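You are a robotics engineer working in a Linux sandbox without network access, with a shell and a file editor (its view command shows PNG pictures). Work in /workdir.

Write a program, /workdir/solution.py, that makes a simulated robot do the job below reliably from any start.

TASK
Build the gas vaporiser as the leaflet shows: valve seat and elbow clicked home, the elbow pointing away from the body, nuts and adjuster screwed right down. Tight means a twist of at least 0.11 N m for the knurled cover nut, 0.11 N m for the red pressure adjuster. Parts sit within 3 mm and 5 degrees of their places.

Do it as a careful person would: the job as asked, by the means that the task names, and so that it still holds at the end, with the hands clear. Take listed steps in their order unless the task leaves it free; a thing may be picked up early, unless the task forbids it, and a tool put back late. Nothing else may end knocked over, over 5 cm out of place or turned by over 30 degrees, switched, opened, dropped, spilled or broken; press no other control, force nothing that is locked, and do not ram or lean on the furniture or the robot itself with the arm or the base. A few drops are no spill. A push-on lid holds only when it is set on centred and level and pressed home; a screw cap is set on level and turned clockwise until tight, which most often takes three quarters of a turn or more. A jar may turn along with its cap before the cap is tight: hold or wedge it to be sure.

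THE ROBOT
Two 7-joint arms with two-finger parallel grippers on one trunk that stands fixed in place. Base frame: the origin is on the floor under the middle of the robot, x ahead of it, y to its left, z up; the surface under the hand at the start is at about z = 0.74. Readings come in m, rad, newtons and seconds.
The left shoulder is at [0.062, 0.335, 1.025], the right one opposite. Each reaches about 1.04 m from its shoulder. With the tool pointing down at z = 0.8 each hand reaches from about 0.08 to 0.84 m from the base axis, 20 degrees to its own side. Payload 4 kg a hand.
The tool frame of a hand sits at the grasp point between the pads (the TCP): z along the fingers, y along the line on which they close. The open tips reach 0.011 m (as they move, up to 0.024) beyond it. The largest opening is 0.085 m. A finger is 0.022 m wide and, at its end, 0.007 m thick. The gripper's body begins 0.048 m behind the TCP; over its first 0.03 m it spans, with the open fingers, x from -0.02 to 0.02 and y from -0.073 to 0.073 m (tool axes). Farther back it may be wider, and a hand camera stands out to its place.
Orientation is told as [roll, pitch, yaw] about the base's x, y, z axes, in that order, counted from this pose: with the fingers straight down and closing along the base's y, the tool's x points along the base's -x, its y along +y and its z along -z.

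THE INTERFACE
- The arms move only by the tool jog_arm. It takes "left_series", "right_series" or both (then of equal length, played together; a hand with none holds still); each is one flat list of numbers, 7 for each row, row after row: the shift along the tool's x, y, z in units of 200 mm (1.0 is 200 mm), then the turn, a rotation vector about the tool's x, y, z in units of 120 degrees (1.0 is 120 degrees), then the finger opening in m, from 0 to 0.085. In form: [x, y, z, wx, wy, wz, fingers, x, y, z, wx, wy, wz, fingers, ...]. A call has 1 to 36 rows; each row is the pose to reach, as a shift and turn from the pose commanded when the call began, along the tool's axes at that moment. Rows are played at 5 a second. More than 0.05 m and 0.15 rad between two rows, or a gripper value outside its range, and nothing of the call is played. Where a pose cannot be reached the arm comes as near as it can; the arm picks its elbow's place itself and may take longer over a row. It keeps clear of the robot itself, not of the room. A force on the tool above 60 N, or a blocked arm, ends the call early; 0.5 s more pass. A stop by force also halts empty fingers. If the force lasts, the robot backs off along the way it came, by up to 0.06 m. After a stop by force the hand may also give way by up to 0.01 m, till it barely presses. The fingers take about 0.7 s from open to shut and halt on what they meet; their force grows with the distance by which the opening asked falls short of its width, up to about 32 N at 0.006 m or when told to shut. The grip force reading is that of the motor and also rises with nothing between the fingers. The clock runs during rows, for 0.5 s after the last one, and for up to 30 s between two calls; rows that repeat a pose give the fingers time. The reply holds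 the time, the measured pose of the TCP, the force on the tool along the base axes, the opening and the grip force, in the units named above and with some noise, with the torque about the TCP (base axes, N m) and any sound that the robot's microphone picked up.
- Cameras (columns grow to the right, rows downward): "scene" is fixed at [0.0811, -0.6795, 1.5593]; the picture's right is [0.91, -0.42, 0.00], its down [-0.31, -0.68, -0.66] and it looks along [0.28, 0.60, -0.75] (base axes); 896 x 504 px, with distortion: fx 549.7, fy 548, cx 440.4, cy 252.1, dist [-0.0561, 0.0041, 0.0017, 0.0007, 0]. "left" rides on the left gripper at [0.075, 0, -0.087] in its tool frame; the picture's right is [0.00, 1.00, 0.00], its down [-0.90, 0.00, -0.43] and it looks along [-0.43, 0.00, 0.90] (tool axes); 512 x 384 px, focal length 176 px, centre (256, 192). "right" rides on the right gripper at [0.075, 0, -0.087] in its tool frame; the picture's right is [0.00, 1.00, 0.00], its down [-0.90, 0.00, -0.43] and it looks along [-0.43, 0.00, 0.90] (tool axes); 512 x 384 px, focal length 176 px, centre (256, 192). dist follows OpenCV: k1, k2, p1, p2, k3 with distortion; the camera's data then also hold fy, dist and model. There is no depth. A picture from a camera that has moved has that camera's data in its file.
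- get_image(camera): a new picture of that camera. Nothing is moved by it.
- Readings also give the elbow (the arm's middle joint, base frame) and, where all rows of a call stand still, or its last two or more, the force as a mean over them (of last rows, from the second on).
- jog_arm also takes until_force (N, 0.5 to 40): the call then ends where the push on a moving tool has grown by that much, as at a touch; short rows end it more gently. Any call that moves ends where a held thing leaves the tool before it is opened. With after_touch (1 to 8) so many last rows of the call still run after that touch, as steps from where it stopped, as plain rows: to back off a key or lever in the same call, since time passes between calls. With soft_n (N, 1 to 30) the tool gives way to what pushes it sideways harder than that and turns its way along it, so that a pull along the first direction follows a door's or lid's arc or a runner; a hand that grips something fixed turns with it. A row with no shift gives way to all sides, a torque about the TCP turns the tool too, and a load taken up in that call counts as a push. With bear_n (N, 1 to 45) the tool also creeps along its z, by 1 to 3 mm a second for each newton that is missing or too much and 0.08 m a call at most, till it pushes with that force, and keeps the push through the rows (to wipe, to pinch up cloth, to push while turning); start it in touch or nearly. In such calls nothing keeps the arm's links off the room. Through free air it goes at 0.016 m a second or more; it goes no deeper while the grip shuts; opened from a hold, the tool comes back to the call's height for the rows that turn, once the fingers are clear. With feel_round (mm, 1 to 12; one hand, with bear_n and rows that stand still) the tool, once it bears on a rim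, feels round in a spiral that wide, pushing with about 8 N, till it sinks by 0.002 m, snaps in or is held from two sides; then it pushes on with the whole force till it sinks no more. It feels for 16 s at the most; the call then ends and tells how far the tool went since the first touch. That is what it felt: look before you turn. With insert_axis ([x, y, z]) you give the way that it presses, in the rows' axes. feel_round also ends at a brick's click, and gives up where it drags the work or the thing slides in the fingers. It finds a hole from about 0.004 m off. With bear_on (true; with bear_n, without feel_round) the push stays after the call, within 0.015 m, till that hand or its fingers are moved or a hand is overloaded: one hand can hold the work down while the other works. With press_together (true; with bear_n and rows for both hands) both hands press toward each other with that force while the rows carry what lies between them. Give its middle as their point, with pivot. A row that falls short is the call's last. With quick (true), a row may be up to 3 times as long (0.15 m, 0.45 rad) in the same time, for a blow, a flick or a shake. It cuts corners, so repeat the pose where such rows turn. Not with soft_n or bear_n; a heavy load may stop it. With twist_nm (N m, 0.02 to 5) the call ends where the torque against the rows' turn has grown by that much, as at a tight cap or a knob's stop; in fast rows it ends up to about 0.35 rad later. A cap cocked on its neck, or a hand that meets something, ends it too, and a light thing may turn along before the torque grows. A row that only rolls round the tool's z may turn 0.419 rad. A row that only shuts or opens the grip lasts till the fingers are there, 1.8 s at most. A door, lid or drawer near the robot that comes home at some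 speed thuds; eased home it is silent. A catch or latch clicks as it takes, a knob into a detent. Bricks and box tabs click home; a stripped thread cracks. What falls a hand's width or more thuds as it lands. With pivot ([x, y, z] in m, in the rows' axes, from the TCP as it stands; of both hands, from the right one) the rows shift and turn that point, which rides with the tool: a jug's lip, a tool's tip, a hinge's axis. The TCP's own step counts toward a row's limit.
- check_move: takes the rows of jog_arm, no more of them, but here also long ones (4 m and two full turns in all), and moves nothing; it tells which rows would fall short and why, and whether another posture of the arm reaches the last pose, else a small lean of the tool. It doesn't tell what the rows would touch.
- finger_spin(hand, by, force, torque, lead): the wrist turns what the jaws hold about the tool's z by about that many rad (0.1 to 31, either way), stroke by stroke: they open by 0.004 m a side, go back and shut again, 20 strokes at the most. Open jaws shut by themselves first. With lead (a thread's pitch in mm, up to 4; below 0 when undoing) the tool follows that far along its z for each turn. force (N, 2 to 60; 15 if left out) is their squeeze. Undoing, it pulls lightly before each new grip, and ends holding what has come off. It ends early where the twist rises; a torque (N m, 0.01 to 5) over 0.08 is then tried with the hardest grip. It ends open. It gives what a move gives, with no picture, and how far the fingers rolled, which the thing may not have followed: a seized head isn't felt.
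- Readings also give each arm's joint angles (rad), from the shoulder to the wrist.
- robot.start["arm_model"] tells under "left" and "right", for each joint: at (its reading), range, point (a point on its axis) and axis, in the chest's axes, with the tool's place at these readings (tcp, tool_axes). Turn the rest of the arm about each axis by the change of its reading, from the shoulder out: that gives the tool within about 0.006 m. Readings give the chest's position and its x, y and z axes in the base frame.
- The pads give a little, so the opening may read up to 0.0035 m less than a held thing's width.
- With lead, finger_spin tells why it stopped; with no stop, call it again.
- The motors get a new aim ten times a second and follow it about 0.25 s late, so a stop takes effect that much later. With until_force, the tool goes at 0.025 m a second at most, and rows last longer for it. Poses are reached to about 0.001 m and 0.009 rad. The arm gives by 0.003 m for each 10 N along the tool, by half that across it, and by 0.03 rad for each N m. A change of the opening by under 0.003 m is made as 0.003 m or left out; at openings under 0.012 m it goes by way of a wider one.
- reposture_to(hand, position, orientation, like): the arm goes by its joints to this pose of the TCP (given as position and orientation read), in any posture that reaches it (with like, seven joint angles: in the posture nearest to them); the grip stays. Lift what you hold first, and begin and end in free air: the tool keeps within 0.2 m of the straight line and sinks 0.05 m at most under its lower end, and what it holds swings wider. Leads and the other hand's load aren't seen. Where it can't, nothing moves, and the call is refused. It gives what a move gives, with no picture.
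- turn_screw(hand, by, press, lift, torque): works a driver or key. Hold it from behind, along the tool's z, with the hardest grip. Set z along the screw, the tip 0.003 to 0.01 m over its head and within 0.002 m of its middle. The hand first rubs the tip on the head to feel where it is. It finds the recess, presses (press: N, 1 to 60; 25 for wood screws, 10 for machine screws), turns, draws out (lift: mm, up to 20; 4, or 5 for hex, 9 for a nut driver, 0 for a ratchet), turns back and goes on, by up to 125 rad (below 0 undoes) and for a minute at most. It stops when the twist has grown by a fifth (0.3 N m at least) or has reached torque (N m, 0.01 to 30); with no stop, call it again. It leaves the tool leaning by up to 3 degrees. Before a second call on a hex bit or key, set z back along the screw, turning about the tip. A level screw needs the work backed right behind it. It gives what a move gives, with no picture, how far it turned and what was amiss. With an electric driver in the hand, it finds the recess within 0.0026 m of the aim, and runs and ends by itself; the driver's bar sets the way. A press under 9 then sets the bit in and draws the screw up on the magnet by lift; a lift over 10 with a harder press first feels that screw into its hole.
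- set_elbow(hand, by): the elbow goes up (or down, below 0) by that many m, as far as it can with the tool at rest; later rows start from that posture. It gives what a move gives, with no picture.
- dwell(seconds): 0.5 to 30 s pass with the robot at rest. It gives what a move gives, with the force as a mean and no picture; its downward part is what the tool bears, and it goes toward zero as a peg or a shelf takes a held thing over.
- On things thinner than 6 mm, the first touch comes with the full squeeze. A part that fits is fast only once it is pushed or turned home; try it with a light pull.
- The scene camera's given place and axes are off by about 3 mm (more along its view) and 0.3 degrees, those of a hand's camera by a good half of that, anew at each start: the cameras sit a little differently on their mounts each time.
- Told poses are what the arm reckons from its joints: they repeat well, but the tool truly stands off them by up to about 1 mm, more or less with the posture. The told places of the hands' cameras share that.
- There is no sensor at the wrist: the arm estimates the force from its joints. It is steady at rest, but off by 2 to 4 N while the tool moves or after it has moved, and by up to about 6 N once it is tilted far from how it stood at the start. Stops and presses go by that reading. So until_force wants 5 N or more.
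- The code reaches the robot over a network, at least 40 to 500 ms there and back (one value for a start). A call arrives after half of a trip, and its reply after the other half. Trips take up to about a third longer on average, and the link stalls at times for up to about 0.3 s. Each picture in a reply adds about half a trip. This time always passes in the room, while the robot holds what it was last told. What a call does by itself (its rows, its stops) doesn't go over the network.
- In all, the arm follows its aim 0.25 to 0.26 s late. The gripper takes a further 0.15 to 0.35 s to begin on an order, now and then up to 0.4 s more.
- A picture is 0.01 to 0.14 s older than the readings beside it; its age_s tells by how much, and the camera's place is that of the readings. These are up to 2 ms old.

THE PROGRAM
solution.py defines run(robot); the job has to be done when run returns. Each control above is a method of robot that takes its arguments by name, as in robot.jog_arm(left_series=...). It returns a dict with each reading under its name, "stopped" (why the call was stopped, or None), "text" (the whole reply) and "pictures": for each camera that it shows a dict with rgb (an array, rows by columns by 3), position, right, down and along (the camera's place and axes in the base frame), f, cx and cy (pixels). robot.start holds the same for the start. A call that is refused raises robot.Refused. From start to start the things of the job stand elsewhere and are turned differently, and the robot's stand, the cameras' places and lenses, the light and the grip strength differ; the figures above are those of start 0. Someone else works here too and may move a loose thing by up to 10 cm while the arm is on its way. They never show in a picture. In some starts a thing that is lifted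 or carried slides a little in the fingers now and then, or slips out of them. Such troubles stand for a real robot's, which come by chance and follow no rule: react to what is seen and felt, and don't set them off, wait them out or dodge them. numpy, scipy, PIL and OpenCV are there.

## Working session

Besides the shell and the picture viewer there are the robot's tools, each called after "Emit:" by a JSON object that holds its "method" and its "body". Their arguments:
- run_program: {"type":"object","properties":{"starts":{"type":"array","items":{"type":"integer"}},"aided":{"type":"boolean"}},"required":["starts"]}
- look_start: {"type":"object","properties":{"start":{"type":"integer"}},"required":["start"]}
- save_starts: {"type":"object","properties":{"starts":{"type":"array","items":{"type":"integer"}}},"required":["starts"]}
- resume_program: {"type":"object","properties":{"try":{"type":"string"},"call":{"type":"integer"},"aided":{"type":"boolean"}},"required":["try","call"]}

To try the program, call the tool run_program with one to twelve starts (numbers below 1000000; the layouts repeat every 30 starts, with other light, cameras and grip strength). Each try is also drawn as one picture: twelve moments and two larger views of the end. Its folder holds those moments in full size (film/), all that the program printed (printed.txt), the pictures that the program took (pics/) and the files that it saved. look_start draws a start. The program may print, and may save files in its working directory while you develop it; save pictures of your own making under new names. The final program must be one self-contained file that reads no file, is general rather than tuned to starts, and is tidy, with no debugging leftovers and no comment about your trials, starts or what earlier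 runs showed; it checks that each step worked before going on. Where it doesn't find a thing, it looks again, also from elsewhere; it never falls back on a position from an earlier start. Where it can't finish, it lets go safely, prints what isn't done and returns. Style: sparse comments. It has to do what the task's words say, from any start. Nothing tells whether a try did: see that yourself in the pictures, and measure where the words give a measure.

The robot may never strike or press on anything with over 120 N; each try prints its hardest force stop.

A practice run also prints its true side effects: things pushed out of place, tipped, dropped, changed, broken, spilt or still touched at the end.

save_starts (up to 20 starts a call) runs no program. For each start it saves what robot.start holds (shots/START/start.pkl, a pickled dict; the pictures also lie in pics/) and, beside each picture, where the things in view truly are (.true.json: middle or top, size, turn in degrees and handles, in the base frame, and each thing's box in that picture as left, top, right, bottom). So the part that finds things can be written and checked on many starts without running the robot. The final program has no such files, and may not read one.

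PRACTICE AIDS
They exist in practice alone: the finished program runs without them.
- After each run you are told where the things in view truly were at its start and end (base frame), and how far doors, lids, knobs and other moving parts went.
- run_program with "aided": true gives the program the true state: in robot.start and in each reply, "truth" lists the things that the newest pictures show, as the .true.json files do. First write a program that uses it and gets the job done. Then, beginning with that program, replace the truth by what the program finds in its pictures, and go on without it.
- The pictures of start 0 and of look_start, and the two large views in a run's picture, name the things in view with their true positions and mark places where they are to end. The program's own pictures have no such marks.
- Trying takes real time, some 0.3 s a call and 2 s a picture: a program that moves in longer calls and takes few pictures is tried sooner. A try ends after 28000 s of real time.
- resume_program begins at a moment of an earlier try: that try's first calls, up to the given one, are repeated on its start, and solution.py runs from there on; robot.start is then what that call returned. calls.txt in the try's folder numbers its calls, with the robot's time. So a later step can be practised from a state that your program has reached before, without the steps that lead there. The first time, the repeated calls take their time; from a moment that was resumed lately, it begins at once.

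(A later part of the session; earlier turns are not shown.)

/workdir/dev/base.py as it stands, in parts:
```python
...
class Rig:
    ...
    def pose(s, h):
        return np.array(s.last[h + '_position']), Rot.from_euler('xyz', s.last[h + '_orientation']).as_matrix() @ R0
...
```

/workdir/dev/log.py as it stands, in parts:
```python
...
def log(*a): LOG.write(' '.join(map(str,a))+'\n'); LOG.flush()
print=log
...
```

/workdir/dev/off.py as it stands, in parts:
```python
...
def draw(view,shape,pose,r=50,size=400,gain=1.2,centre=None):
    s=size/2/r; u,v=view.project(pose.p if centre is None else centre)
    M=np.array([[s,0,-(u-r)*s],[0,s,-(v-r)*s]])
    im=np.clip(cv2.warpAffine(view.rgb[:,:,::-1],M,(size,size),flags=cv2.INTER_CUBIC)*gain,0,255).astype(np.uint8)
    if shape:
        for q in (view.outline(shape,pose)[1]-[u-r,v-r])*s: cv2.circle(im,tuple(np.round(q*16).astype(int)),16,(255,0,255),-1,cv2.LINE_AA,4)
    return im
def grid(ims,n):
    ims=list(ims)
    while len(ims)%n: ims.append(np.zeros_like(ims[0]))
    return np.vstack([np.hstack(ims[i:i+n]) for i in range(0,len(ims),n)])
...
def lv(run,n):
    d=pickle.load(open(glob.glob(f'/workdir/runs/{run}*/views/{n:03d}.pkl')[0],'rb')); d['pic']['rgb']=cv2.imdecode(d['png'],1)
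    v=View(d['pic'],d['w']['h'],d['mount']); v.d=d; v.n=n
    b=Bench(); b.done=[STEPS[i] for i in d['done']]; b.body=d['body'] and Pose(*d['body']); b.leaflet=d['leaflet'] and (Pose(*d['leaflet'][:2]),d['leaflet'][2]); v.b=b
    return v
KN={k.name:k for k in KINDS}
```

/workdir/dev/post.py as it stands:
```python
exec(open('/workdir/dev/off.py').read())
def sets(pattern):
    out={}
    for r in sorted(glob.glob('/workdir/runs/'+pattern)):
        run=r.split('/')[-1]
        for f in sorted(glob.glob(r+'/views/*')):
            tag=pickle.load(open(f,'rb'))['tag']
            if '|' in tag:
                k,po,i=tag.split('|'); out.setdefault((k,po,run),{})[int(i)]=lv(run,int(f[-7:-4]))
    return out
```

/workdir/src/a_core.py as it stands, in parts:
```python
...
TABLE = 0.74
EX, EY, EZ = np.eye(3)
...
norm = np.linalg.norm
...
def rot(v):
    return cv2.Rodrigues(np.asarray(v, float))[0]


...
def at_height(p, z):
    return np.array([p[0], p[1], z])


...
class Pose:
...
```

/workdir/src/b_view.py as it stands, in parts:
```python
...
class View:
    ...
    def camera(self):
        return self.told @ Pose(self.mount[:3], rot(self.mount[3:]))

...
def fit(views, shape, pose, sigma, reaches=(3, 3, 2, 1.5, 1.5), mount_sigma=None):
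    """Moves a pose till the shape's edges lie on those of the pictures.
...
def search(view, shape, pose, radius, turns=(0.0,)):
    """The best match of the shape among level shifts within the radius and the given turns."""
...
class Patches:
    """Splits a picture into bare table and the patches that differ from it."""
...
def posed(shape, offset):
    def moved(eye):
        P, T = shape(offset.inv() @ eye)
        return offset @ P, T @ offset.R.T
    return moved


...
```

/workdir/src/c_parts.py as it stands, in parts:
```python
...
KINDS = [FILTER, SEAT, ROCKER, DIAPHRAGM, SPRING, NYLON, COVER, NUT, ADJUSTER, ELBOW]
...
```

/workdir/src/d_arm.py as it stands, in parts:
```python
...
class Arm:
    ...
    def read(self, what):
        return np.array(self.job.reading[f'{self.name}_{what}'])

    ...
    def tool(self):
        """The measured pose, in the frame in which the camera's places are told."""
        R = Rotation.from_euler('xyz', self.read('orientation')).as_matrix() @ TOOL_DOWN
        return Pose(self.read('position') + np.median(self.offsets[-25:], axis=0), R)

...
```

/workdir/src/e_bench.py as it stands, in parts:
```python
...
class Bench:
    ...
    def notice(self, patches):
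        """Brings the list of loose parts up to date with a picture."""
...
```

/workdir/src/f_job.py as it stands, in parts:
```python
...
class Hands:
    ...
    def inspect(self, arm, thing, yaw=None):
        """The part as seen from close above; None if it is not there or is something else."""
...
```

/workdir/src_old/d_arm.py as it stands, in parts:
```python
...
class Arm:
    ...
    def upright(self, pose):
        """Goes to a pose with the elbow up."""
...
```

```bash
cd /workdir; cat > dev/sm.sh <<'EOF'
#!/bin/bash
# short summary of runs
for r in /workdir/runs/$1; do echo "#### $(basename $r)"; grep -E 'Trying|Not done|END|Error|Traceback|File|sits False|upside|regrip|relocate|turn_up|inspect.*None|left the tool|^==' $r/log.txt | cut -c1-${2:-130} | awk '/^==/{h=$0;next} {if(h){print h;h=""} print}'; done
EOF
bash dev/sm.sh '017*'
```

```text
#### 017_start0
== 1436.7 elbow
  turn_up
END 1538.8 done 13 real 1396
#### 017_start1
== 748.7 nut
Trying again: the nut has slid in the fingers
== 780.4 nut
  upside_down False
== 1030.4 nut
  upside_down the fingers missed the nut
Trying again: the fingers missed the nut
== 1049.8 nut
  upside_down the fingers missed the nut
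Trying again: the fingers missed the nut
== 1064.6 nut
  upside_down the fingers missed the nut
Trying again: the fingers missed the nut
== 1081.0 nut
  upside_down the fingers missed the nut
Trying again: the fingers missed the nut
== 1096.9 nut
  upside_down the fingers missed the nut
Trying again: the fingers missed the nut
== 1113.7 nut
  upside_down the fingers missed the nut
Trying again: the fingers missed the nut
== 1130.7 nut
  upside_down the fingers missed the nut
Trying again: the fingers missed the nut
== 1146.6 nut
      1161.2 jog_arm   stopped in row 1 (right hand): the held thing left the tool; the commanded pose is now the measured one | 
  upside_down the fingers missed the nut
Trying again: the fingers missed the nut
Not done: nut, adjuster, elbow (the fingers missed the nut)
END 1166.1 done 10 real 1021
#### 017_start2
== 1455.8 elbow
  turn_up
END 1546.3 done 13 real 1459
#### 017_start3
== 186.8 rocker
  inspect right None v25 for rocker upright [ 0.77  -0.165] s0.51 v3 err(111.3 -523.4) tilt0
== 270.2 spring
Trying again: the spring does not go in
== 471.9 cover
      492.8 jog_arm   stopped in row 7 (right hand): the held thing left the tool; the commanded pose is now the measured one | 
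Trying again: the cover slipped out of the fingers
== 494.3 cover
  inspect right None v59 for cover upright [ 0.49  -0.066] s0.50 v58 err(5.6 -4.7) tilt31
  inspect right None v61 for cover upright [ 0.491 -0.058] s0.53 v60 err(6.6 3.4) tilt31
  inspect right None v63 for cover upright [ 0.492 -0.06 ] s0.52 v62 err(7.7 1.3) tilt31
  inspect right None v65 for cover upright [ 0.479 -0.058] s0.45 v64 err(-5.5 3.0) tilt31
  inspect right None v67 for cover upright [ 0.493 -0.058] s0.50 v66 err(9.2 2.6) tilt31
  inspect right None v69 for cover upright [ 0.491 -0.059] s0.52 v68 err(6.9 2.1) tilt31
  inspect right None v71 for cover upright [ 0.491 -0.058] s0.51 v70 err(7.3 2.6) tilt31
  inspect right None v73 for cover upright [ 0.492 -0.059] s0.51 v72 err(7.7 2.2) tilt31
  inspect right None v75 for cover upright [ 0.491 -0.059] s0.52 v74 err(6.7 2.3) tilt31
  inspect right None v77 for cover upright [ 0.491 -0.058] s0.52 v76 err(7.2 2.7) tilt31
  inspect right None v79 for cover upright [ 0.491 -0.059] s0.51 v78 err(7.0 2.4) tilt31
  inspect right None v81 for cover upright [ 0.491 -0.058] s0.52 v80 err(7.2 2.9) tilt31
  inspect right None v83 for cover upright [ 0.479 -0.059] s0.47 v82 err(-5.3 2.2) tilt31
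  inspect right None v85 for cover upright [ 0.492 -0.057] s0.52 v84 err(8.0 4.0) tilt31
Trying again: the cover could not be taken
== 598.5 cover
  inspect right None v87 for cover upright [ 0.491 -0.059] s0.52 v86 err(6.6 1.9) tilt31
  inspect right None v89 for cover upright [ 0.492 -0.059] s0.52 v88 err(7.6 2.4) tilt31
  inspect right None v91 for cover upright [ 0.491 -0.059] s0.51 v90 err(7.0 1.7) tilt31
  inspect right None v93 for cover upright [ 0.491 -0.059] s0.52 v92 err(7.4 1.7) tilt31
  inspect right None v95 for cover upright [ 0.479 -0.058] s0.47 v94 err(-5.1 3.0) tilt31
  inspect right None v97 for cover upright [ 0.494 -0.059] s0.51 v96 err(9.7 1.6) tilt31
  inspect right None v99 for cover upright [ 0.491 -0.058] s0.51 v98 err(6.8 2.5) tilt31
  inspect right None v101 for cover upright [ 0.485 -0.057] s0.49 v100 err(1.2 3.9) tilt31
  inspect right None v103 for cover upright [ 0.492 -0.059] s0.52 v102 err(8.2 2.0) tilt31
  inspect right None v105 for cover upright [ 0.491 -0.058] s0.51 v104 err(6.8 2.7) tilt31
  inspect right None v107 for cover upright [ 0.491 -0.059] s0.50 v106 err(6.5 2.1) tilt31
  inspect right None v109 for cover upright [ 0.479 -0.057] s0.48 v108 err(-4.7 3.8) tilt31
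  inspect right None v111 for cover upright [ 0.494 -0.058] s0.51 v110 err(9.7 2.5) tilt31
  inspect right None v113 for cover upright [ 0.479 -0.057] s0.48 v112 err(-4.7 4.3) tilt31
Trying again: the cover could not be taken
== 700.6 cover
  inspect right None v115 for cover upright [ 0.495 -0.061] s0.50 v114 err(10.9 0.1) tilt31
  inspect right None v117 for cover upright [ 0.491 -0.058] s0.53 v116 err(6.7 2.6) tilt31
  inspect right None v119 for cover upright [ 0.491 -0.058] s0.51 v118 err(6.9 2.6) tilt31
  inspect right None v121 for cover upright [ 0.491 -0.058] s0.51 v120 err(7.1 2.6) tilt31
  inspect right None v123 for cover upright [ 0.491 -0.058] s0.50 v122 err(6.7 2.5) tilt31
  inspect right None v125 for cover upright [ 0.492 -0.06 ] s0.51 v124 err(7.8 1.4) tilt31
  inspect right None v127 for cover upright [ 0.493 -0.061] s0.49 v126 err(9.3 0.2) tilt31
  inspect right None v129 for cover upright [ 0.478 -0.058] s0.46 v128 err(-5.7 3.0) tilt31
  inspect right None v131 for cover upright [ 0.493 -0.059] s0.51 v130 err(9.4 2.2) tilt31
  inspect right None v133 for cover upright [ 0.491 -0.059] s0.49 v132 err(6.8 1.6) tilt31
  inspect right None v135 for cover upright [ 0.48  -0.057] s0.46 v134 err(-4.4 3.7) tilt31
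  inspect right None v137 for cover upright [ 0.492 -0.059] s0.50 v136 err(8.2 2.1) tilt31
  inspect right None v139 for cover upright [ 0.491 -0.059] s0.51 v138 err(7.1 1.5) tilt31
  inspect right None v141 for cover upright [ 0.491 -0.058] s0.52 v140 err(7.0 2.7) tilt31
Trying again: the cover could not be taken
== 803.0 cover
  inspect right None v143 for cover upright [ 0.491 -0.059] s0.53 v142 err(7.0 1.6) tilt31
  inspect right None v145 for cover upright [ 0.491 -0.058] s0.52 v144 err(7.2 3.0) tilt31
  inspect right None v147 for cover upright [ 0.491 -0.059] s0.51 v146 err(6.9 2.2) tilt31
  inspect right None v149 for cover upright [ 0.479 -0.058] s0.45 v148 err(-5.3 3.1) tilt31
  inspect right None v151 for cover upright [ 0.493 -0.06 ] s0.50 v150 err(9.3 1.1) tilt31
  inspect right None v153 for cover upright [ 0.491 -0.058] s0.51 v152 err(7.1 2.8) tilt31
  inspect right None v155 for cover upright [ 0.491 -0.058] s0.51 v154 err(7.5 2.6) tilt31
  inspect right None v157 for cover upright [ 0.479 -0.058] s0.47 v156 err(-4.6 3.3) tilt31
  inspect right None v159 for cover upright [ 0.494 -0.059] s0.51 v158 err(9.7 1.9) tilt31
  inspect right None v161 for cover upright [ 0.491 -0.058] s0.52 v160 err(7.0 2.8) tilt31
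  inspect right None v163 for cover upright [ 0.491 -0.058] s0.53 v162 err(6.9 2.6) tilt31
  inspect right None v165 for cover upright [ 0.491 -0.059] s0.51 v164 err(6.9 2.1) tilt31
  inspect right None v167 for cover upright [ 0.492 -0.059] s0.49 v166 err(7.8 2.1) tilt31
  inspect right None v169 for cover upright [ 0.492 -0.06 ] s0.50 v168 err(7.6 1.4) tilt31
Trying again: the cover could not be taken
== 901.2 cover
  inspect right None v171 for cover upright [ 0.479 -0.058] s0.47 v170 err(-5.2 3.3) tilt31
  inspect right None v173 for cover upright [ 0.494 -0.06 ] s0.50 v172 err(10.4 0.9) tilt31
  inspect right None v175 for cover upright [ 0.479 -0.057] s0.47 v174 err(-4.6 3.9) tilt31
  inspect right None v177 for cover upright [ 0.493 -0.06 ] s0.51 v176 err(8.6 1.3) tilt31
  inspect right None v179 for cover upright [ 0.486 -0.057] s0.48 v178 err(2.2 4.3) tilt31
  inspect right None v181 for cover upright [ 0.491 -0.059] s0.51 v180 err(7.2 1.6) tilt31
  inspect right None v183 for cover upright [ 0.491 -0.059] s0.53 v182 err(7.2 2.5) tilt31
  inspect right None v185 for cover upright [ 0.491 -0.059] s0.49 v184 err(6.9 2.4) tilt31
  inspect right None v187 for cover upright [ 0.492 -0.059] s0.50 v186 err(7.9 1.8) tilt31
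  inspect right None v189 for cover upright [ 0.491 -0.058] s0.52 v188 err(6.9 2.7) tilt31
  inspect right None v191 for cover upright [ 0.491 -0.059] s0.54 v190 err(6.6 2.3) tilt31
  inspect right None v193 for cover upright [ 0.479 -0.058] s0.46 v192 err(-5.4 2.8) tilt31
  inspect right None v195 for cover upright [ 0.492 -0.057] s0.53 v194 err(8.1 3.7) tilt31
  inspect right None v197 for cover upright [ 0.491 -0.059] s0.52 v196 err(6.9 2.2) tilt31
Trying again: the cover could not be taken
== 1001.3 cover
  inspect right None v199 for cover upright [ 0.491 -0.059] s0.50 v198 err(7.1 2.1) tilt31
  inspect right None v201 for cover upright [ 0.492 -0.059] s0.52 v200 err(7.5 2.2) tilt31
  inspect right None v203 for cover upright [ 0.492 -0.06 ] s0.52 v202 err(7.6 1.4) tilt31
  inspect right None v205 for cover upright [ 0.479 -0.058] s0.48 v204 err(-5.1 3.3) tilt31
  inspect right None v207 for cover upright [ 0.494 -0.059] s0.50 v206 err(9.8 1.9) tilt31
  inspect right None v209 for cover upright [ 0.479 -0.057] s0.49 v208 err(-5.0 3.6) tilt31
  inspect right None v211 for cover upright [ 0.493 -0.059] s0.50 v210 err(9.3 2.3) tilt31
  inspect right None v213 for cover upright [ 0.491 -0.058] s0.51 v212 err(6.8 2.9) tilt31
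  inspect right None v215 for cover upright [ 0.491 -0.059] s0.52 v214 err(6.9 2.4) tilt31
  inspect right None v217 for cover upright [ 0.491 -0.06 ] s0.51 v216 err(7.3 1.4) tilt31
  inspect right None v219 for cover upright [ 0.491 -0.06 ] s0.51 v218 err(7.2 1.2) tilt31
  inspect right None v221 for cover upright [ 0.492 -0.06 ] s0.50 v220 err(8.4 0.6) tilt31
  inspect right None v223 for cover upright [ 0.491 -0.058] s0.52 v222 err(7.0 3.0) tilt31
  inspect right None v225 for cover upright [ 0.479 -0.058] s0.48 v224 err(-4.6 2.9) tilt31
Trying again: the cover could not be taken
== 1101.2 cover
  inspect right None v227 for cover upright [ 0.492 -0.059] s0.50 v226 err(8.3 2.2) tilt31
  inspect right None v229 for cover upright [ 0.491 -0.059] s0.52 v228 err(7.2 2.4) tilt31
  inspect right None v231 for cover upright [ 0.491 -0.056] s0.49 v230 err(6.7 4.7) tilt31
  inspect right None v233 for cover upright [ 0.48  -0.058] s0.47 v232 err(-4.1 2.8) tilt31
  inspect right None v235 for cover upright [ 0.494 -0.059] s0.47 v234 err(10.2 1.8) tilt31
  inspect right None v237 for cover upright [ 0.492 -0.06 ] s0.51 v236 err(7.6 1.5) tilt31
  inspect right None v239 for cover upright [ 0.491 -0.059] s0.52 v238 err(7.5 1.8) tilt31
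  inspect right None v241 for cover upright [ 0.491 -0.058] s0.53 v240 err(7.4 2.6) tilt31
  inspect right None v243 for cover upright [ 0.491 -0.059] s0.50 v242 err(7.4 2.3) tilt31
  inspect right None v245 for cover upright [ 0.493 -0.059] s0.50 v244 err(9.4 2.1) tilt31
  inspect right None v247 for cover upright [ 0.491 -0.058] s0.52 v246 err(7.3 2.8) tilt31
  inspect right None v249 for cover upright [ 0.492 -0.06 ] s0.49 v248 err(7.5 1.4) tilt31
  inspect right None v251 for cover upright [ 0.479 -0.057] s0.46 v250 err(-4.5 3.8) tilt31
  inspect right None v253 for cover upright [ 0.494 -0.058] s0.52 v252 err(9.8 2.7) tilt31
Trying again: the cover could not be taken
Not done: cover, nut, nut, nut, nut, adjuster, elbow (the cover could not be taken)
END 1204.7 done 6 real 986
```

```bash
cd /workdir && cut -c1-175 runs/017_start2/log.txt | grep -v finger_spin | head -110
```

```text
survey 24.6 (array([0.476, 0.024]), -90) (array([0.627, 0.028]), np.float64(0.21)) ['cover 0.84', 'elbow 0.60', 'nut 0.81', 'nut 0.76', 'nut 0.67', 'nut 0.82', 'e seat 0.39', 
    body v7 d(3.2 0.8 -1.9) -0.2 s0.91
cal right (-1.9 1.7 -1.6) [ 0.17 -0.12 -0.03] 0.88 (476.9 24.7)
    body v11 d(-0.4 -0.1 1.2) 0.2 s0.94
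cal left (-0.0 0.0 1.3) [ 0.01 -0.14 -0.08] 0.91 (476.5 25.2)
== 89.7 filter
  inspect left filter upright [0.515 0.174] s0.83 v15 err(-0.3 -0.1) tilt0
    hand v16 (3.3 0.0 38.4) d(0.2 0.2) s0.84
    body v17 d(0.4 0.1 -0.1) -0.0 s0.94
    hand v17 (3.3 0.2 38.4) d(0.6 0.1) s0.83
    hand v18 (3.3 0.2 38.4) d(0.6 -0.0) s0.83
    body v18 d(-0.4 -0.1 0.0) 0.0 s0.93
    foot (14.1 28.0 9.9) True
    body v19 d(-0.1 -0.2 0.5) 0.1 s0.84
  sits True v19 d(0.4 -0.4) 0.0 s0.60 truth (14.3 28.2) foot 10 tilt 0 yaw -130
== 119.5 valve seat
  inspect left valve seat upright [0.585 0.093] s0.83 v20 err(-0.8 -0.2) tilt0
    hand v21 (0.4 0.0 32.5) d(-0.0 0.2) s0.76
    body v22 d(0.3 0.0 0.1) -0.2 s0.93
    hand v22 (0.4 0.2 32.5) d(0.1 -0.1) s0.79
    hand v23 (0.4 0.2 32.5) d(0.3 -0.1) s0.80
    body v23 d(-0.2 0.1 -0.0) 0.1 s0.93
    foot (-25.9 -0.1 12.5) True
    body v24 d(-0.3 0.1 0.1) 0.1 s0.90
  sits True v24 d(0.1 -0.2) 0.0 s0.87 truth (-25.7 0.4) foot 12 tilt 0 yaw -97
      164.1 jog_arm 32  heard: snap | 
== 167.6 rocker
  inspect left rocker upright [0.49  0.415] s0.57 v25 err(-0.3 0.8) tilt0
    hand v26 (13.5 0.0 26.2) d(-0.0 -0.0) s0.84
    body v27 d(0.3 -0.4 0.1) -0.1 s0.91
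    hand v27 (13.5 -0.0 26.2) d(-0.1 0.1) s0.88
    hand v28 (13.5 -0.0 26.2) d(-0.1 0.2) s0.92
    body v28 d(-0.2 0.2 -0.2) -0.0 s0.93
    foot (-4.7 0.5 27.2) True
    body v29 d(-0.1 0.5 -0.3) 0.1 s0.88
  sits True v29 d(0.5 -0.7) -0.1 s0.93 truth (-4.6 1.1) foot 27 tilt 0 yaw -0
== 207.3 diaphragm
  inspect left diaphragm upright [0.348 0.19 ] s0.89 v30 err(-0.1 -0.5) tilt0
    hand v31 (0.5 0.0 29.7) d(-0.0 0.1) s0.92
    body v32 d(0.1 -0.4 -0.1) -0.2 s0.89
    hand v32 (0.5 0.1 29.7) d(0.1 0.0) s0.93
    hand v33 (0.5 0.1 29.7) d(0.0 0.0) s0.94
    body v33 d(-0.3 -0.2 -0.1) 0.2 s0.92
    foot (-0.3 -0.4 39.1) True
    body v34 d(-0.0 -0.2 -0.0) 0.2 s0.94
  sits True v34 d(0.2 -0.4) 0.0 s0.89 truth (-0.1 0.0) foot 39 tilt 0 yaw -172
== 235.1 spring
  inspect left spring upright [0.497 0.24 ] s0.53 v35 err(-0.3 -1.4) tilt0
    hand v36 (-0.3 0.0 37.7) d(-1.0 0.2) s0.79
    body v37 d(0.2 0.2 0.2) -0.1 s0.91
    hand v37 (-0.3 0.2 37.7) d(-0.2 -0.0) s0.71
    hand v38 (-0.3 0.2 37.7) d(-0.1 0.1) s0.68
    body v38 d(-0.5 -0.1 0.1) 0.1 s0.93
    foot (-0.2 0.5 42.2) True
    body v39 d(-0.5 -0.1 0.0) 0.1 s0.95
  sits True v39 d(0.7 1.1) 0.0 s0.68 truth (-1.1 1.3) foot 42 tilt 0 yaw -36
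== 268.6 spring seat
  inspect left spring seat upright [0.483 0.341] s0.91 v40 err(0.4 0.3) tilt0
    hand v41 (-0.2 0.0 30.5) d(-0.2 0.3) s0.82
    body v42 d(0.3 0.1 0.0) -0.2 s0.92
    hand v42 (-0.2 0.3 30.5) d(-0.2 -0.2) s0.83
    hand v43 (-0.2 0.3 30.5) d(-0.2 -0.2) s0.83
    body v43 d(0.0 -0.3 -0.2) 0.1 s0.93
    foot (0.4 0.4 66.0) True
    body v44 d(-0.1 0.0 -0.0) 0.1 s0.92
  sits True v44 d(0.6 0.2) 0.0 s0.95 truth (0.1 1.1) foot 66 tilt 0 yaw -139
== 300.8 cover
  inspect right cover upright [ 0.65  -0.292] s0.85 v45 err(-0.0 -0.2) tilt0
    hand v46 (-0.5 0.0 51.9) d(-0.2 -0.4) s0.72
    body v47 d(0.2 -0.5 0.4) -0.2 s0.90
    hand v47 (-0.5 -0.4 51.9) d(0.1 -0.0) s0.72
    hand v48 (-0.5 -0.4 51.9) d(0.4 0.4) s0.70
    body v48 d(-0.5 -0.0 -0.1) -0.0 s0.72
    foot (-0.1 -0.1 41.5) True
    body v49 d(0.1 0.5 0.5) -0.0 s0.82
  sits True v49 d(0.3 -0.4) 0.4 s0.73 truth (0.1 -0.1) foot 41 tilt 0 yaw -180
== 338.9 nut
  inspect right nut upright [ 0.391 -0.078] s0.80 v50 err(-0.0 -0.2) tilt0
    hand v51 (-0.3 0.0 27.7) d(-0.6 -0.0) s0.90
    body v52 d(0.3 0.0 1.0) 0.0 s0.91
    hand v52 (-0.3 -0.0 27.7) d(-0.6 0.1) s0.90
    hand v53 (-0.3 -0.0 27.7) d(-0.5 0.0) s0.89
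    body v53 d(0.4 -0.1 0.5) 0.3 s0.83
    foot (45.9 46.2 55.9) True
== 564.2 nut
  inspect right nut upright [ 0.49  -0.152] s0.77 v54 err(-0.4 -0.4) tilt0
    hand v55 (0.3 0.0 27.7) d(-0.1 0.0) s0.72
    body v56 d(0.1 -0.1 0.8) -0.3 s0.88
    hand v56 (0.3 0.0 27.7) d(-0.1 0.0) s0.83
    hand v57 (0.3 0.0 27.7) d(-0.1 0.0) s0.82
    body v57 d(-0.1 0.3 0.5) -0.0 s0.82
    foot (-45.9 -46.2 56.3) True
== 802.1 nut
  inspect left nut upright [ 0.332 -0.104] s0.79 v58 err(-0.8 -0.2) tilt0
    hand v59 (0.6 0.0 27.6) d(-0.0 0.1) s0.75
    body v60 d(-0.9 1.0 0.7) 0.1 s0.88
    hand v60 (0.6 0.1 27.6) d(-0.2 0.1) s0.82
    hand v61 (0.6 0.1 27.6) d(-0.1 0.1) s0.82
    body v61 d(0.5 -0.3 0.3) -0.6 s0.88
    foot (-46.1 46.1 56.3) True
== 1042.2 nut
  inspect left nut upright [ 0.405 -0.246] s0.78 v62 err(-0.4 0.4) tilt0
    hand v63 (-0.6 0.0 28.4) d(0.4 0.1) s0.77
    body v64 d(-0.2 0.6 0.4) -0.1 s0.83
    hand v64 (-0.6 0.1 28.4) d(0.3 0.1) s0.82
    hand v65 (-0.6 0.1 28.4) d(0.4 0.1) s0.80
    body v65 d(-0.2 -0.8 0.4) -0.0 s0.80
    foot (46.5 -45.8 56.0) True
== 1278.0 adjuster
  inspect left adjuster upright [ 0.59 -0.05] s0.69 v66 err(-0.1 0.4) tilt0
```

```bash
cd /workdir && cat > dev/sm.sh <<'EOF'
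#!/bin/bash
# short summary of runs
for r in /workdir/runs/$1; do echo "#### $(basename $r)"; grep -E 'Trying|Not done|END|Error|Traceback|File|sits False|upside|regrip|relocate|turn_up|inspect.*None|left the tool|^==|NOTE' $r/log.txt | sed 's/; the commanded pose.*//' | cut -c1-${3:-120} | awk '/^==/{h=$0;next} {if(h){print h;h=""} print}' > /tmp/sm.txt; n=${2:-14}; if [ $(wc -l < /tmp/sm.txt) -gt $((n+2)) ]; then head -$n /tmp/sm.txt; echo ...; tail -2 /tmp/sm.txt; else cat /tmp/sm.txt; fi; done
EOF
cat > dev/tr.sh <<'EOF'
#!/bin/bash
# trace lines of a run between two times
awk -v a=$2 -v b=$3 '$2>=a && $2<=b' /workdir/runs/$1*/trace.txt | sed -E 's/ q\[[^]]*\]//; s/; the commanded pose is now the measured one//; s/the force on the tool changed by as much as was asked/touch/; s/jog_arm //; s/\{\} //; s/, /,/g' | cut -c1-${4:-200}
EOF
grep -A9 '^== 748.7' runs/017_start1/log.txt | cut -c1-150; bash dev/tr.sh 017_start1 755 775; bash dev/tr.sh 017_start1 1036 1050; grep -A32 '^== 270.2' runs/017_start3/log.txt | cut -c1-150
```

```text
== 748.7 nut
  inspect left nut upright [ 0.305 -0.246] s0.78 v58 err(0.4 -0.8) tilt0
    hand v59 (0.5 0.0 27.7) d(-0.2 0.4) s0.79
    body v60 d(-1.0 0.2 1.0) 0.7 s0.89
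    hand v60 (0.5 0.4 27.7) d(-2.2 -0.0) s0.85
Trying again: the nut has slid in the fingers
  set_down
== 780.4 nut
  inspect left nut upright [ 0.305 -0.246] s0.74 v62 err(0.5 -1.6) tilt0
  upside_down False
254 755.4 nut left [0.3061,-0.2453,0.8243] [-0.002,-0.003,1.047] F[-0.3,1.9,0.3] w0.0365 | 
255 758.4 nut {'until_force': 8} left [0.3047,-0.245,0.7671] [0.0,0.0,1.045] F[1.5,0.9,1.3] w0.0365 | 
256 759.9 nut left [0.3046,-0.2448,0.7669] [0.0,0.0,1.045] F[1.6,1.0,1.2] w0.0184 | 
257 760.9 nut left [0.3049,-0.2451,0.7873] [0.0,0.0,1.045] F[-0.4,-0.7,-0.3] w0.0184 |  || inhand (-0.1 -0.0 20.3) tilt 1 z [0.76,0.774]
259 763.3 nut left [0.3043,-0.2453,0.871] [0.0,0.0,1.045] F[1.5,0.3,1.0] w0.0184 |  || inhand (-0.1 0.4 20.0) tilt 1 z [0.844,0.857]
260 766.7 nut left [0.4197,0.0702,0.842] [0.002,0.0,1.815] F[0.4,-0.2,0.9] w0.0184 |  || inhand (-0.9 0.4 18.0) tilt 0 z [0.817,0.83]
262 768.1 nut left [0.4198,0.07,0.8724] [0.002,0.0,1.815] F[0.5,0.9,1.4] w0.0184 |  || inhand (-1.2 0.5 16.4) tilt 0 z [0.849,0.862]
263 770.9 nut left [0.3048,-0.2452,0.8722] [0.002,0.002,1.045] F[0.8,-0.1,-0.5] w0.0184 |  || inhand (-1.2 0.4 17.2) tilt 0 z [0.849,0.862]
264 772.7 nut left [0.3046,-0.245,0.787] [0.002,0.002,1.045] F[1.0,2.1,1.3] w0.0184 |  || inhand (-1.1 0.1 17.0) tilt 0 z [0.763,0.777]
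305 1036.0 nut right [0.3497,-0.3982,0.8163] [0.002,-0.004,-2.362] F[0.6,1.4,0.8] w0.0365 | 
307 1038.0 nut right [0.3501,-0.3987,0.8256] [0.003,-0.002,-2.362] F[0.2,1.5,-0.2] w0.0365 | 
308 1039.0 nut right [0.4022,-0.3434,0.8251] [0.003,-0.005,-2.353] F[0.1,1.5,-0.5] w0.0365 | 
309 1041.6 nut {'until_force': 8} right [0.4028,-0.3439,0.7758] [0.003,-0.002,-2.351] F[0.7,1.5,1.6] w0.0365 | 
310 1043.0 nut right [0.403,-0.344,0.7768] [0.005,0.0,-2.362] F[-0.1,1.7,3.7] w0.0 | 
311 1044.5 nut right [0.403,-0.3438,0.7755] [0.003,0.0,-2.362] F[-0.1,2.2,0.5] w0.036 | 
312 1045.3 nut {'until_force': 8} right [0.4026,-0.3437,0.7746] [0.005,0.0,-2.362] F[-0.3,2.7,0.0] w0.036 | 
313 1046.7 nut right [0.4029,-0.3435,0.7767] [0.005,0.0,-2.351] F[0.0,1.7,4.5] w0.0 | 
314 1048.5 nut right [0.4026,-0.3435,0.7766] [0.003,0.0,-2.353] F[0.9,1.8,-0.8] w0.036 | 
315 1049.8 nut right [0.4022,-0.3436,0.8249] [0.005,0.0,-2.351] F[0.9,1.7,-0.1] w0.036 | 
== 270.2 spring
  inspect left spring upright [0.438 0.309] s0.53 v36 err(-1.7 -1.7) tilt0
    hand v37 (0.5 0.0 37.7) d(-1.4 0.1) s0.68
    body v38 d(-0.3 0.1 0.4) 0.0 s0.92
    hand v38 (0.5 0.1 37.7) d(0.1 -0.1) s0.69
    hand v39 (0.5 0.1 37.7) d(-0.1 0.0) s0.67
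    body v39 d(0.2 -0.2 0.2) 0.0 s0.91
    foot (-0.0 -0.1 45.5) True
    foot (0.1 -0.0 45.5) None
      316.4 jog_arm 9  the left tool went since the first touch: [-0.0006, -0.0001, 0.0] | 
    foot (0.4 -0.3 45.4) None
    body v40 d(-1.0 1.5 0.5) 0.2 s0.91
    hand v40 (0.5 0.1 37.7) d(0.1 0.0) s0.69
    hand v41 (0.5 0.1 37.7) d(-0.1 -0.1) s0.68
    body v41 d(0.2 0.2 0.2) 0.1 s0.91
    foot (-0.2 -0.3 45.5) True
    foot (-0.1 -0.2 45.4) None
      353.4 jog_arm 9  the left tool went since the first touch: [-0.0005, -0.0003, -0.0001] | 
    foot (0.3 -0.5 45.4) None
    body v42 d(-0.3 1.2 0.4) 0.5 s0.92
    hand v42 (0.5 0.1 37.7) d(-0.0 0.0) s0.71
    hand v43 (0.5 0.1 37.7) d(-0.2 0.1) s0.68
    body v43 d(-0.1 -0.3 0.3) 0.0 s0.92
    foot (0.1 -0.4 45.5) True
    foot (0.3 -0.3 45.4) None
      390.4 jog_arm 9  the left tool went since the first touch: [-0.0007, 0.0, 0.0] | 
    foot (0.7 -0.5 45.5) None
Trying again: the spring does not go in
  set_down
== 404.2 spring
  inspect left spring upright [0.437 0.308] s0.52 v45 err(-1.5 -1.6) tilt0
    hand v46 (0.5 0.0 37.9) d(0.5 -0.0) s0.60
    body v47 d(-2.2 1.8 0.2) 0.3 s0.92
```

```bash
cd /workdir && cat > dev/t9.py <<'EOF'
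exec(open('/workdir/dev/post.py').read())
ims=[]
for (k,po,run),V in sorted(sets('016*').items()):
    if po.startswith('lying') or not KN[k].neck: continue
    kind=KN[k]; v=V[0]; b=v.b; b.dropped=set(KINDS); b.notice(Patches(v))
    T=[t for t in b.things if t.kind is kind]
    if not T: print(k,po,run,'none'); continue
    t=min(T,key=lambda t:norm(t.p[:2]-v.camera.p[:2])); out=[]
    u=min(v.d['truth'],key=lambda u:norm(np.array(u['centre'][:2])-t.p[:2]))
    flip=Pose((0,0,kind.height),rot(np.pi*EX))
    for i,w in V.items():
        s=[fit([w],posed(kind.shape,o),Pose(t.p),[1e-3,1e-3,0,0,0,0],(2,1.5,1.5))[1] for o in (Pose((0,0,0)),flip)]
        out.append(f'{s[0]:.2f}/{s[1]:.2f}')
    print(k,po,u['tilt'],run[-1],t.posture,round(t.score,2),out)
    if k=='nut' and len(V)==3: ims+=[draw(V[i],None,Pose(t.p+0.006*EZ),r=20,size=200) for i in V]
cv2.imwrite('/workdir/v/a.png',grid(ims,6))
EOF
python dev/t9.py
```

```text
Traceback (most recent call last):
  File "/workdir/dev/t9.py", line 9, in <module>
    u=min(v.d['truth'],key=lambda u:norm(np.array(u['centre'][:2])-t.p[:2]))
ValueError: min() iterable argument is empty
```

View /workdir/runs/017_start3/film.png

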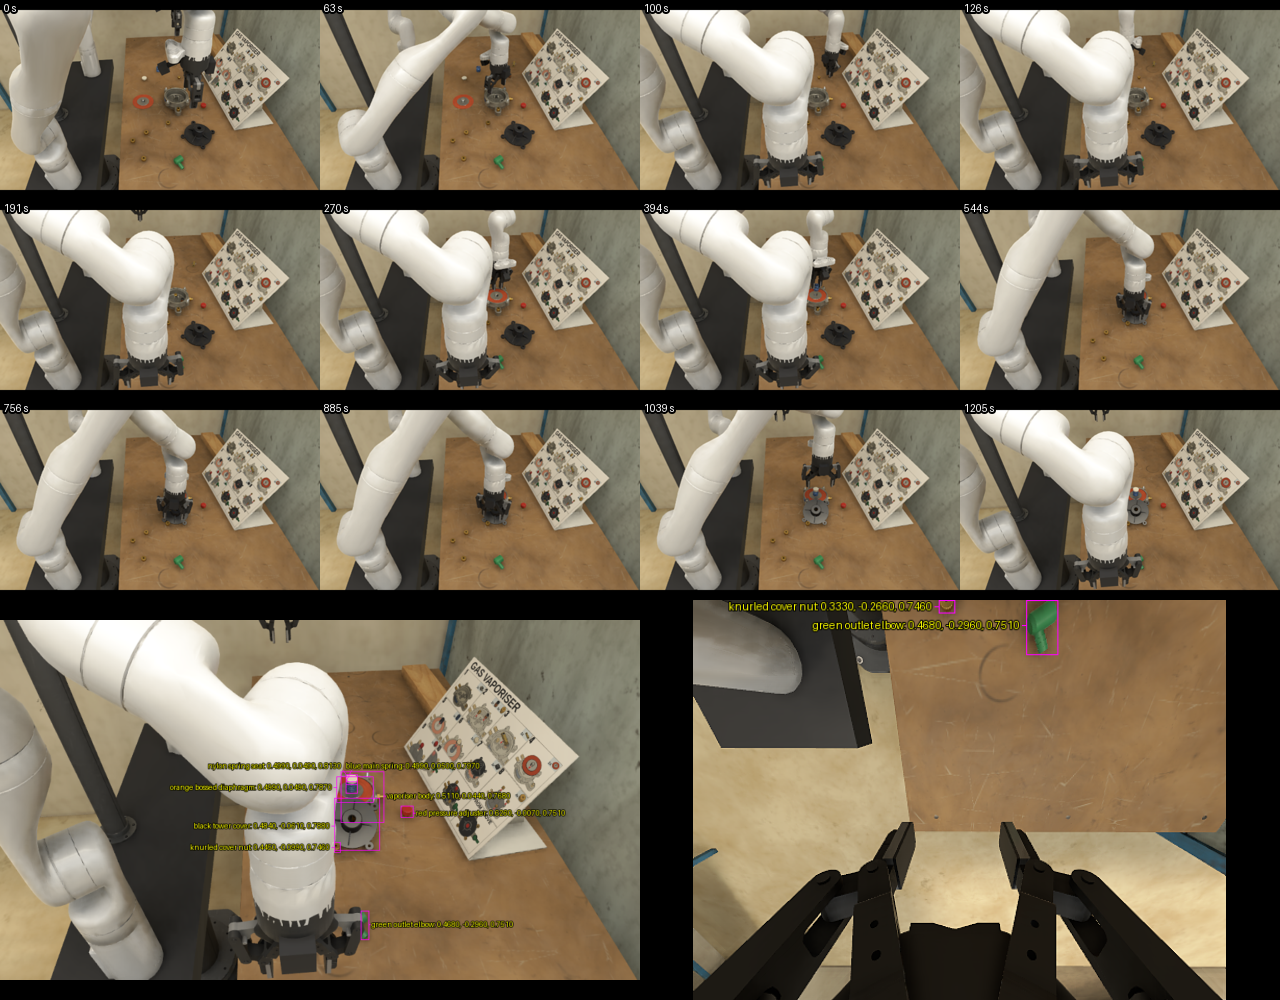

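```bash
cd /workdir && bash dev/tr.sh 017_start3 480 495 190; sed -i "s/^    u=min(v.d\['truth'\].*/    u={'tilt':''}/" dev/t9.py; python dev/t9.py; cat > /tmp/a.py <<'EOF'
exec(open('/workdir/dev/off.py').read())
ims=[]
for n in (58,59):
    v=lv('017_start3',n); ims.append(v.rgb[:,:,::-1]); print([t for t in v.d['truth'] if 'cover' in t['name'] and 'nut' not in t['name']])
cv2.imwrite('/workdir/v/b.png',np.hstack(ims))
EOF
python /tmp/a.py
```

```text
247 483.9 cover right [0.565,-0.1674,0.8241] [-0.002,-0.007,-2.264] F[-3.6,-2.7,-0.4] w0.0601 | 
248 486.1 cover {'until_force': 8} right [0.5648,-0.1668,0.792] [0.0,-0.003,-2.264] F[-0.6,-1.1,1.0] w0.0601 | 
249 487.9 cover right [0.565,-0.1666,0.7923] [0.005,0.002,-2.264] F[-0.8,-1.3,2.1] w0.0439 | 
250 489.1 cover right [0.5654,-0.1668,0.8121] [0.005,0.002,-2.264] F[-0.8,-1.1,-2.4] w0.0439 |  || inhand (0.2 0.4 28.1) tilt 0 z [0.76,0.809]
252 490.4 cover right [0.5649,-0.1674,0.8252] [0.005,0.002,-2.264] F[-1.1,-1.0,-3.6] w0.0439 |  || inhand (-0.5 0.3 28.2) tilt 0 z [0.773,0.822]
253 492.8 cover right [0.4961,-0.0267,0.8836] [0.002,-0.002,-1.592] F[-0.7,-1.4,0.8] w0.0164 | stopped in row 7 (right hand): the held thing left the tool || inhand (-34.4 -11.6 95.6) tilt 3
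254 494.3 cover right [0.4943,-0.1016,0.8539] [0.002,0.003,-1.59] F[-0.1,-0.4,0.3] w0.0852 | 
adjuster inverted  4 upright 0.39 ['0.40/0.52', '0.52/0.79', '0.56/0.87']
adjuster upright  0 upright 0.59 ['0.64/0.53', '0.71/0.34', '0.68/0.30']
adjuster upright  2 upright 0.65 ['0.77/0.51', '0.66/0.50']
adjuster upright  4 upright 0.69 ['0.78/0.43', '0.69/0.46', '0.74/0.45']
adjuster upright  5 upright 0.68 ['0.75/0.61', '0.79/0.39', '0.76/0.33']
nut inverted  0 upright 0.64 ['0.70/0.66', '0.67/0.57', '0.64/0.65']
nut inverted  2 upright 0.76 ['0.84/0.79', '0.83/0.87']
nut upright  0 upright 0.57 ['0.65/0.46', '0.84/0.57', '0.83/0.58']
nut upright  2 upright 0.77 ['0.89/0.54', '0.87/0.60']
nut upright  4 upright 0.77 ['0.87/0.58', '0.74/0.54']
nut upright  5 upright 0.76 ['0.86/0.58', '0.77/0.65', '0.81/0.64']
spring seat inverted  2 upright 0.82 ['0.84/0.95', '0.78/0.90', '0.59/0.90']
spring seat inverted  4 upright 0.84 ['0.87/0.95', '0.63/0.90', '0.60/0.92']
spring seat upright  0 upright 0.9 ['0.97/0.51', '0.96/0.45', '0.96/0.47']
spring seat upright  2 upright 0.9 ['0.97/0.47', '0.98/0.46', '0.98/0.46']
spring seat upright  4 upright 0.92 ['0.99/0.48', '0.96/0.42', '0.98/0.47']
spring seat upright  5 upright 0.9 ['0.96/0.52', '0.93/0.46', '0.96/0.53']
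valve seat upright  0 upright 0.69 ['0.77/0.58', '0.79/0.64', '0.71/0.53']
valve seat upright  2 upright 0.77 ['0.95/0.65', '0.76/0.72']
valve seat upright  5 upright 0.79 ['0.93/0.66', '0.77/0.65', '0.87/0.61']
[{'name': 'black tower cover', 'centre': [0.484, -0.061, 0.788], 'size': [0.116, 0.116, 0.049], 'yaw': 165.0, 'tilt': 31, 'foot_top_z': [0.736, 0.841]}]
[{'name': 'black tower cover', 'centre': [0.484, -0.061, 0.788], 'size': [0.116, 0.116, 0.049], 'yaw': 165.0, 'tilt': 31, 'foot_top_z': [0.736, 0.841]}]
```

View /workdir/v/b.png

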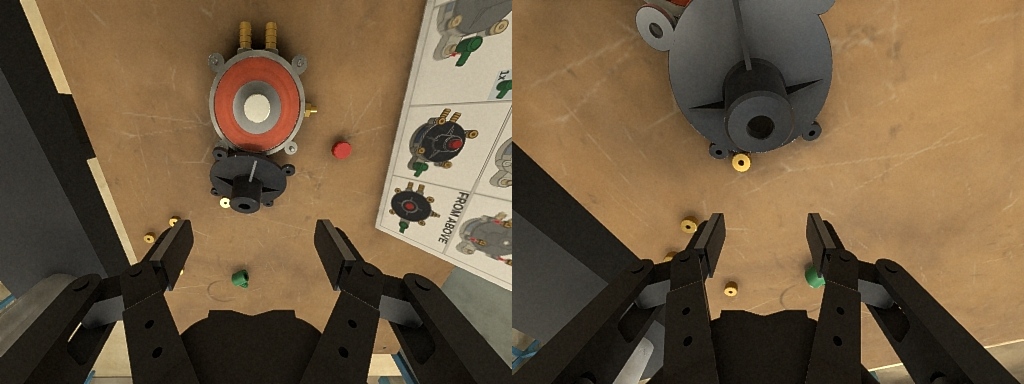

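View /workdir/v/a.png

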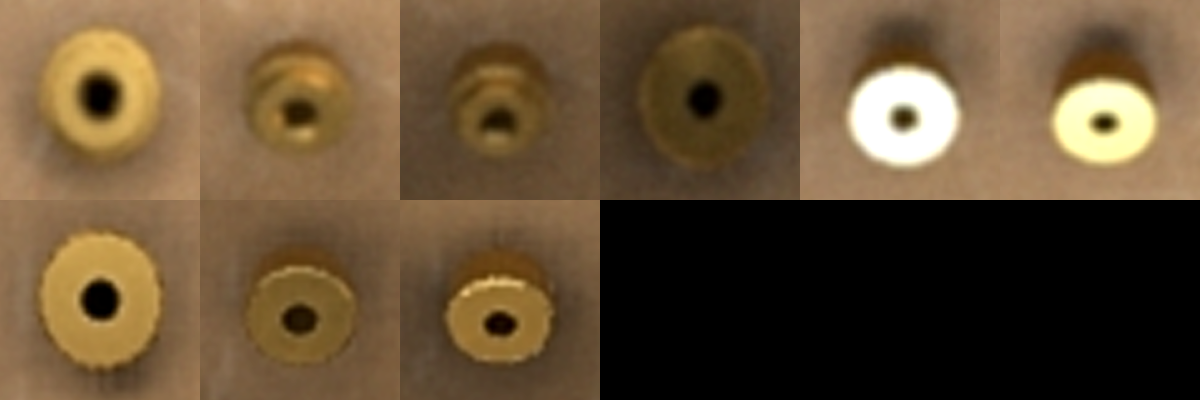

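```bash
cd /workdir && cat > /tmp/a.py <<'EOF'
exec(open('/workdir/dev/off.py').read())
ims=[]
for run,ns in (('017_start3',(36,37,38,39)),('017_start2',(35,36,37,38)),('017_start0',None),('017_start1',None)):
    if ns is None:
        n=int(re.search(r'inspect \w+ spring upright.* v(\d+)',open(glob.glob(f'/workdir/runs/{run}/log.txt')[0]).read()).group(1)); ns=range(n,n+4)
    for n in ns:
        if n-ns[0]==2: continue
        v=lv(run,n); t=[t for t in v.d['truth'] if 'main spring' in t['name']][0]
        pose=v.tool@Pose(*v.d['hold'][1:]) if v.d['hold'] else Pose(at_height(t['centre'],TABLE))
        ims.append(draw(v,None,pose,r=30,size=260,gain=1.8,centre=pose@(0,0,0.015)))
cv2.imwrite('/workdir/v/a.png',grid(ims,6))
EOF
python /tmp/a.py
```

```text
(no output)
```

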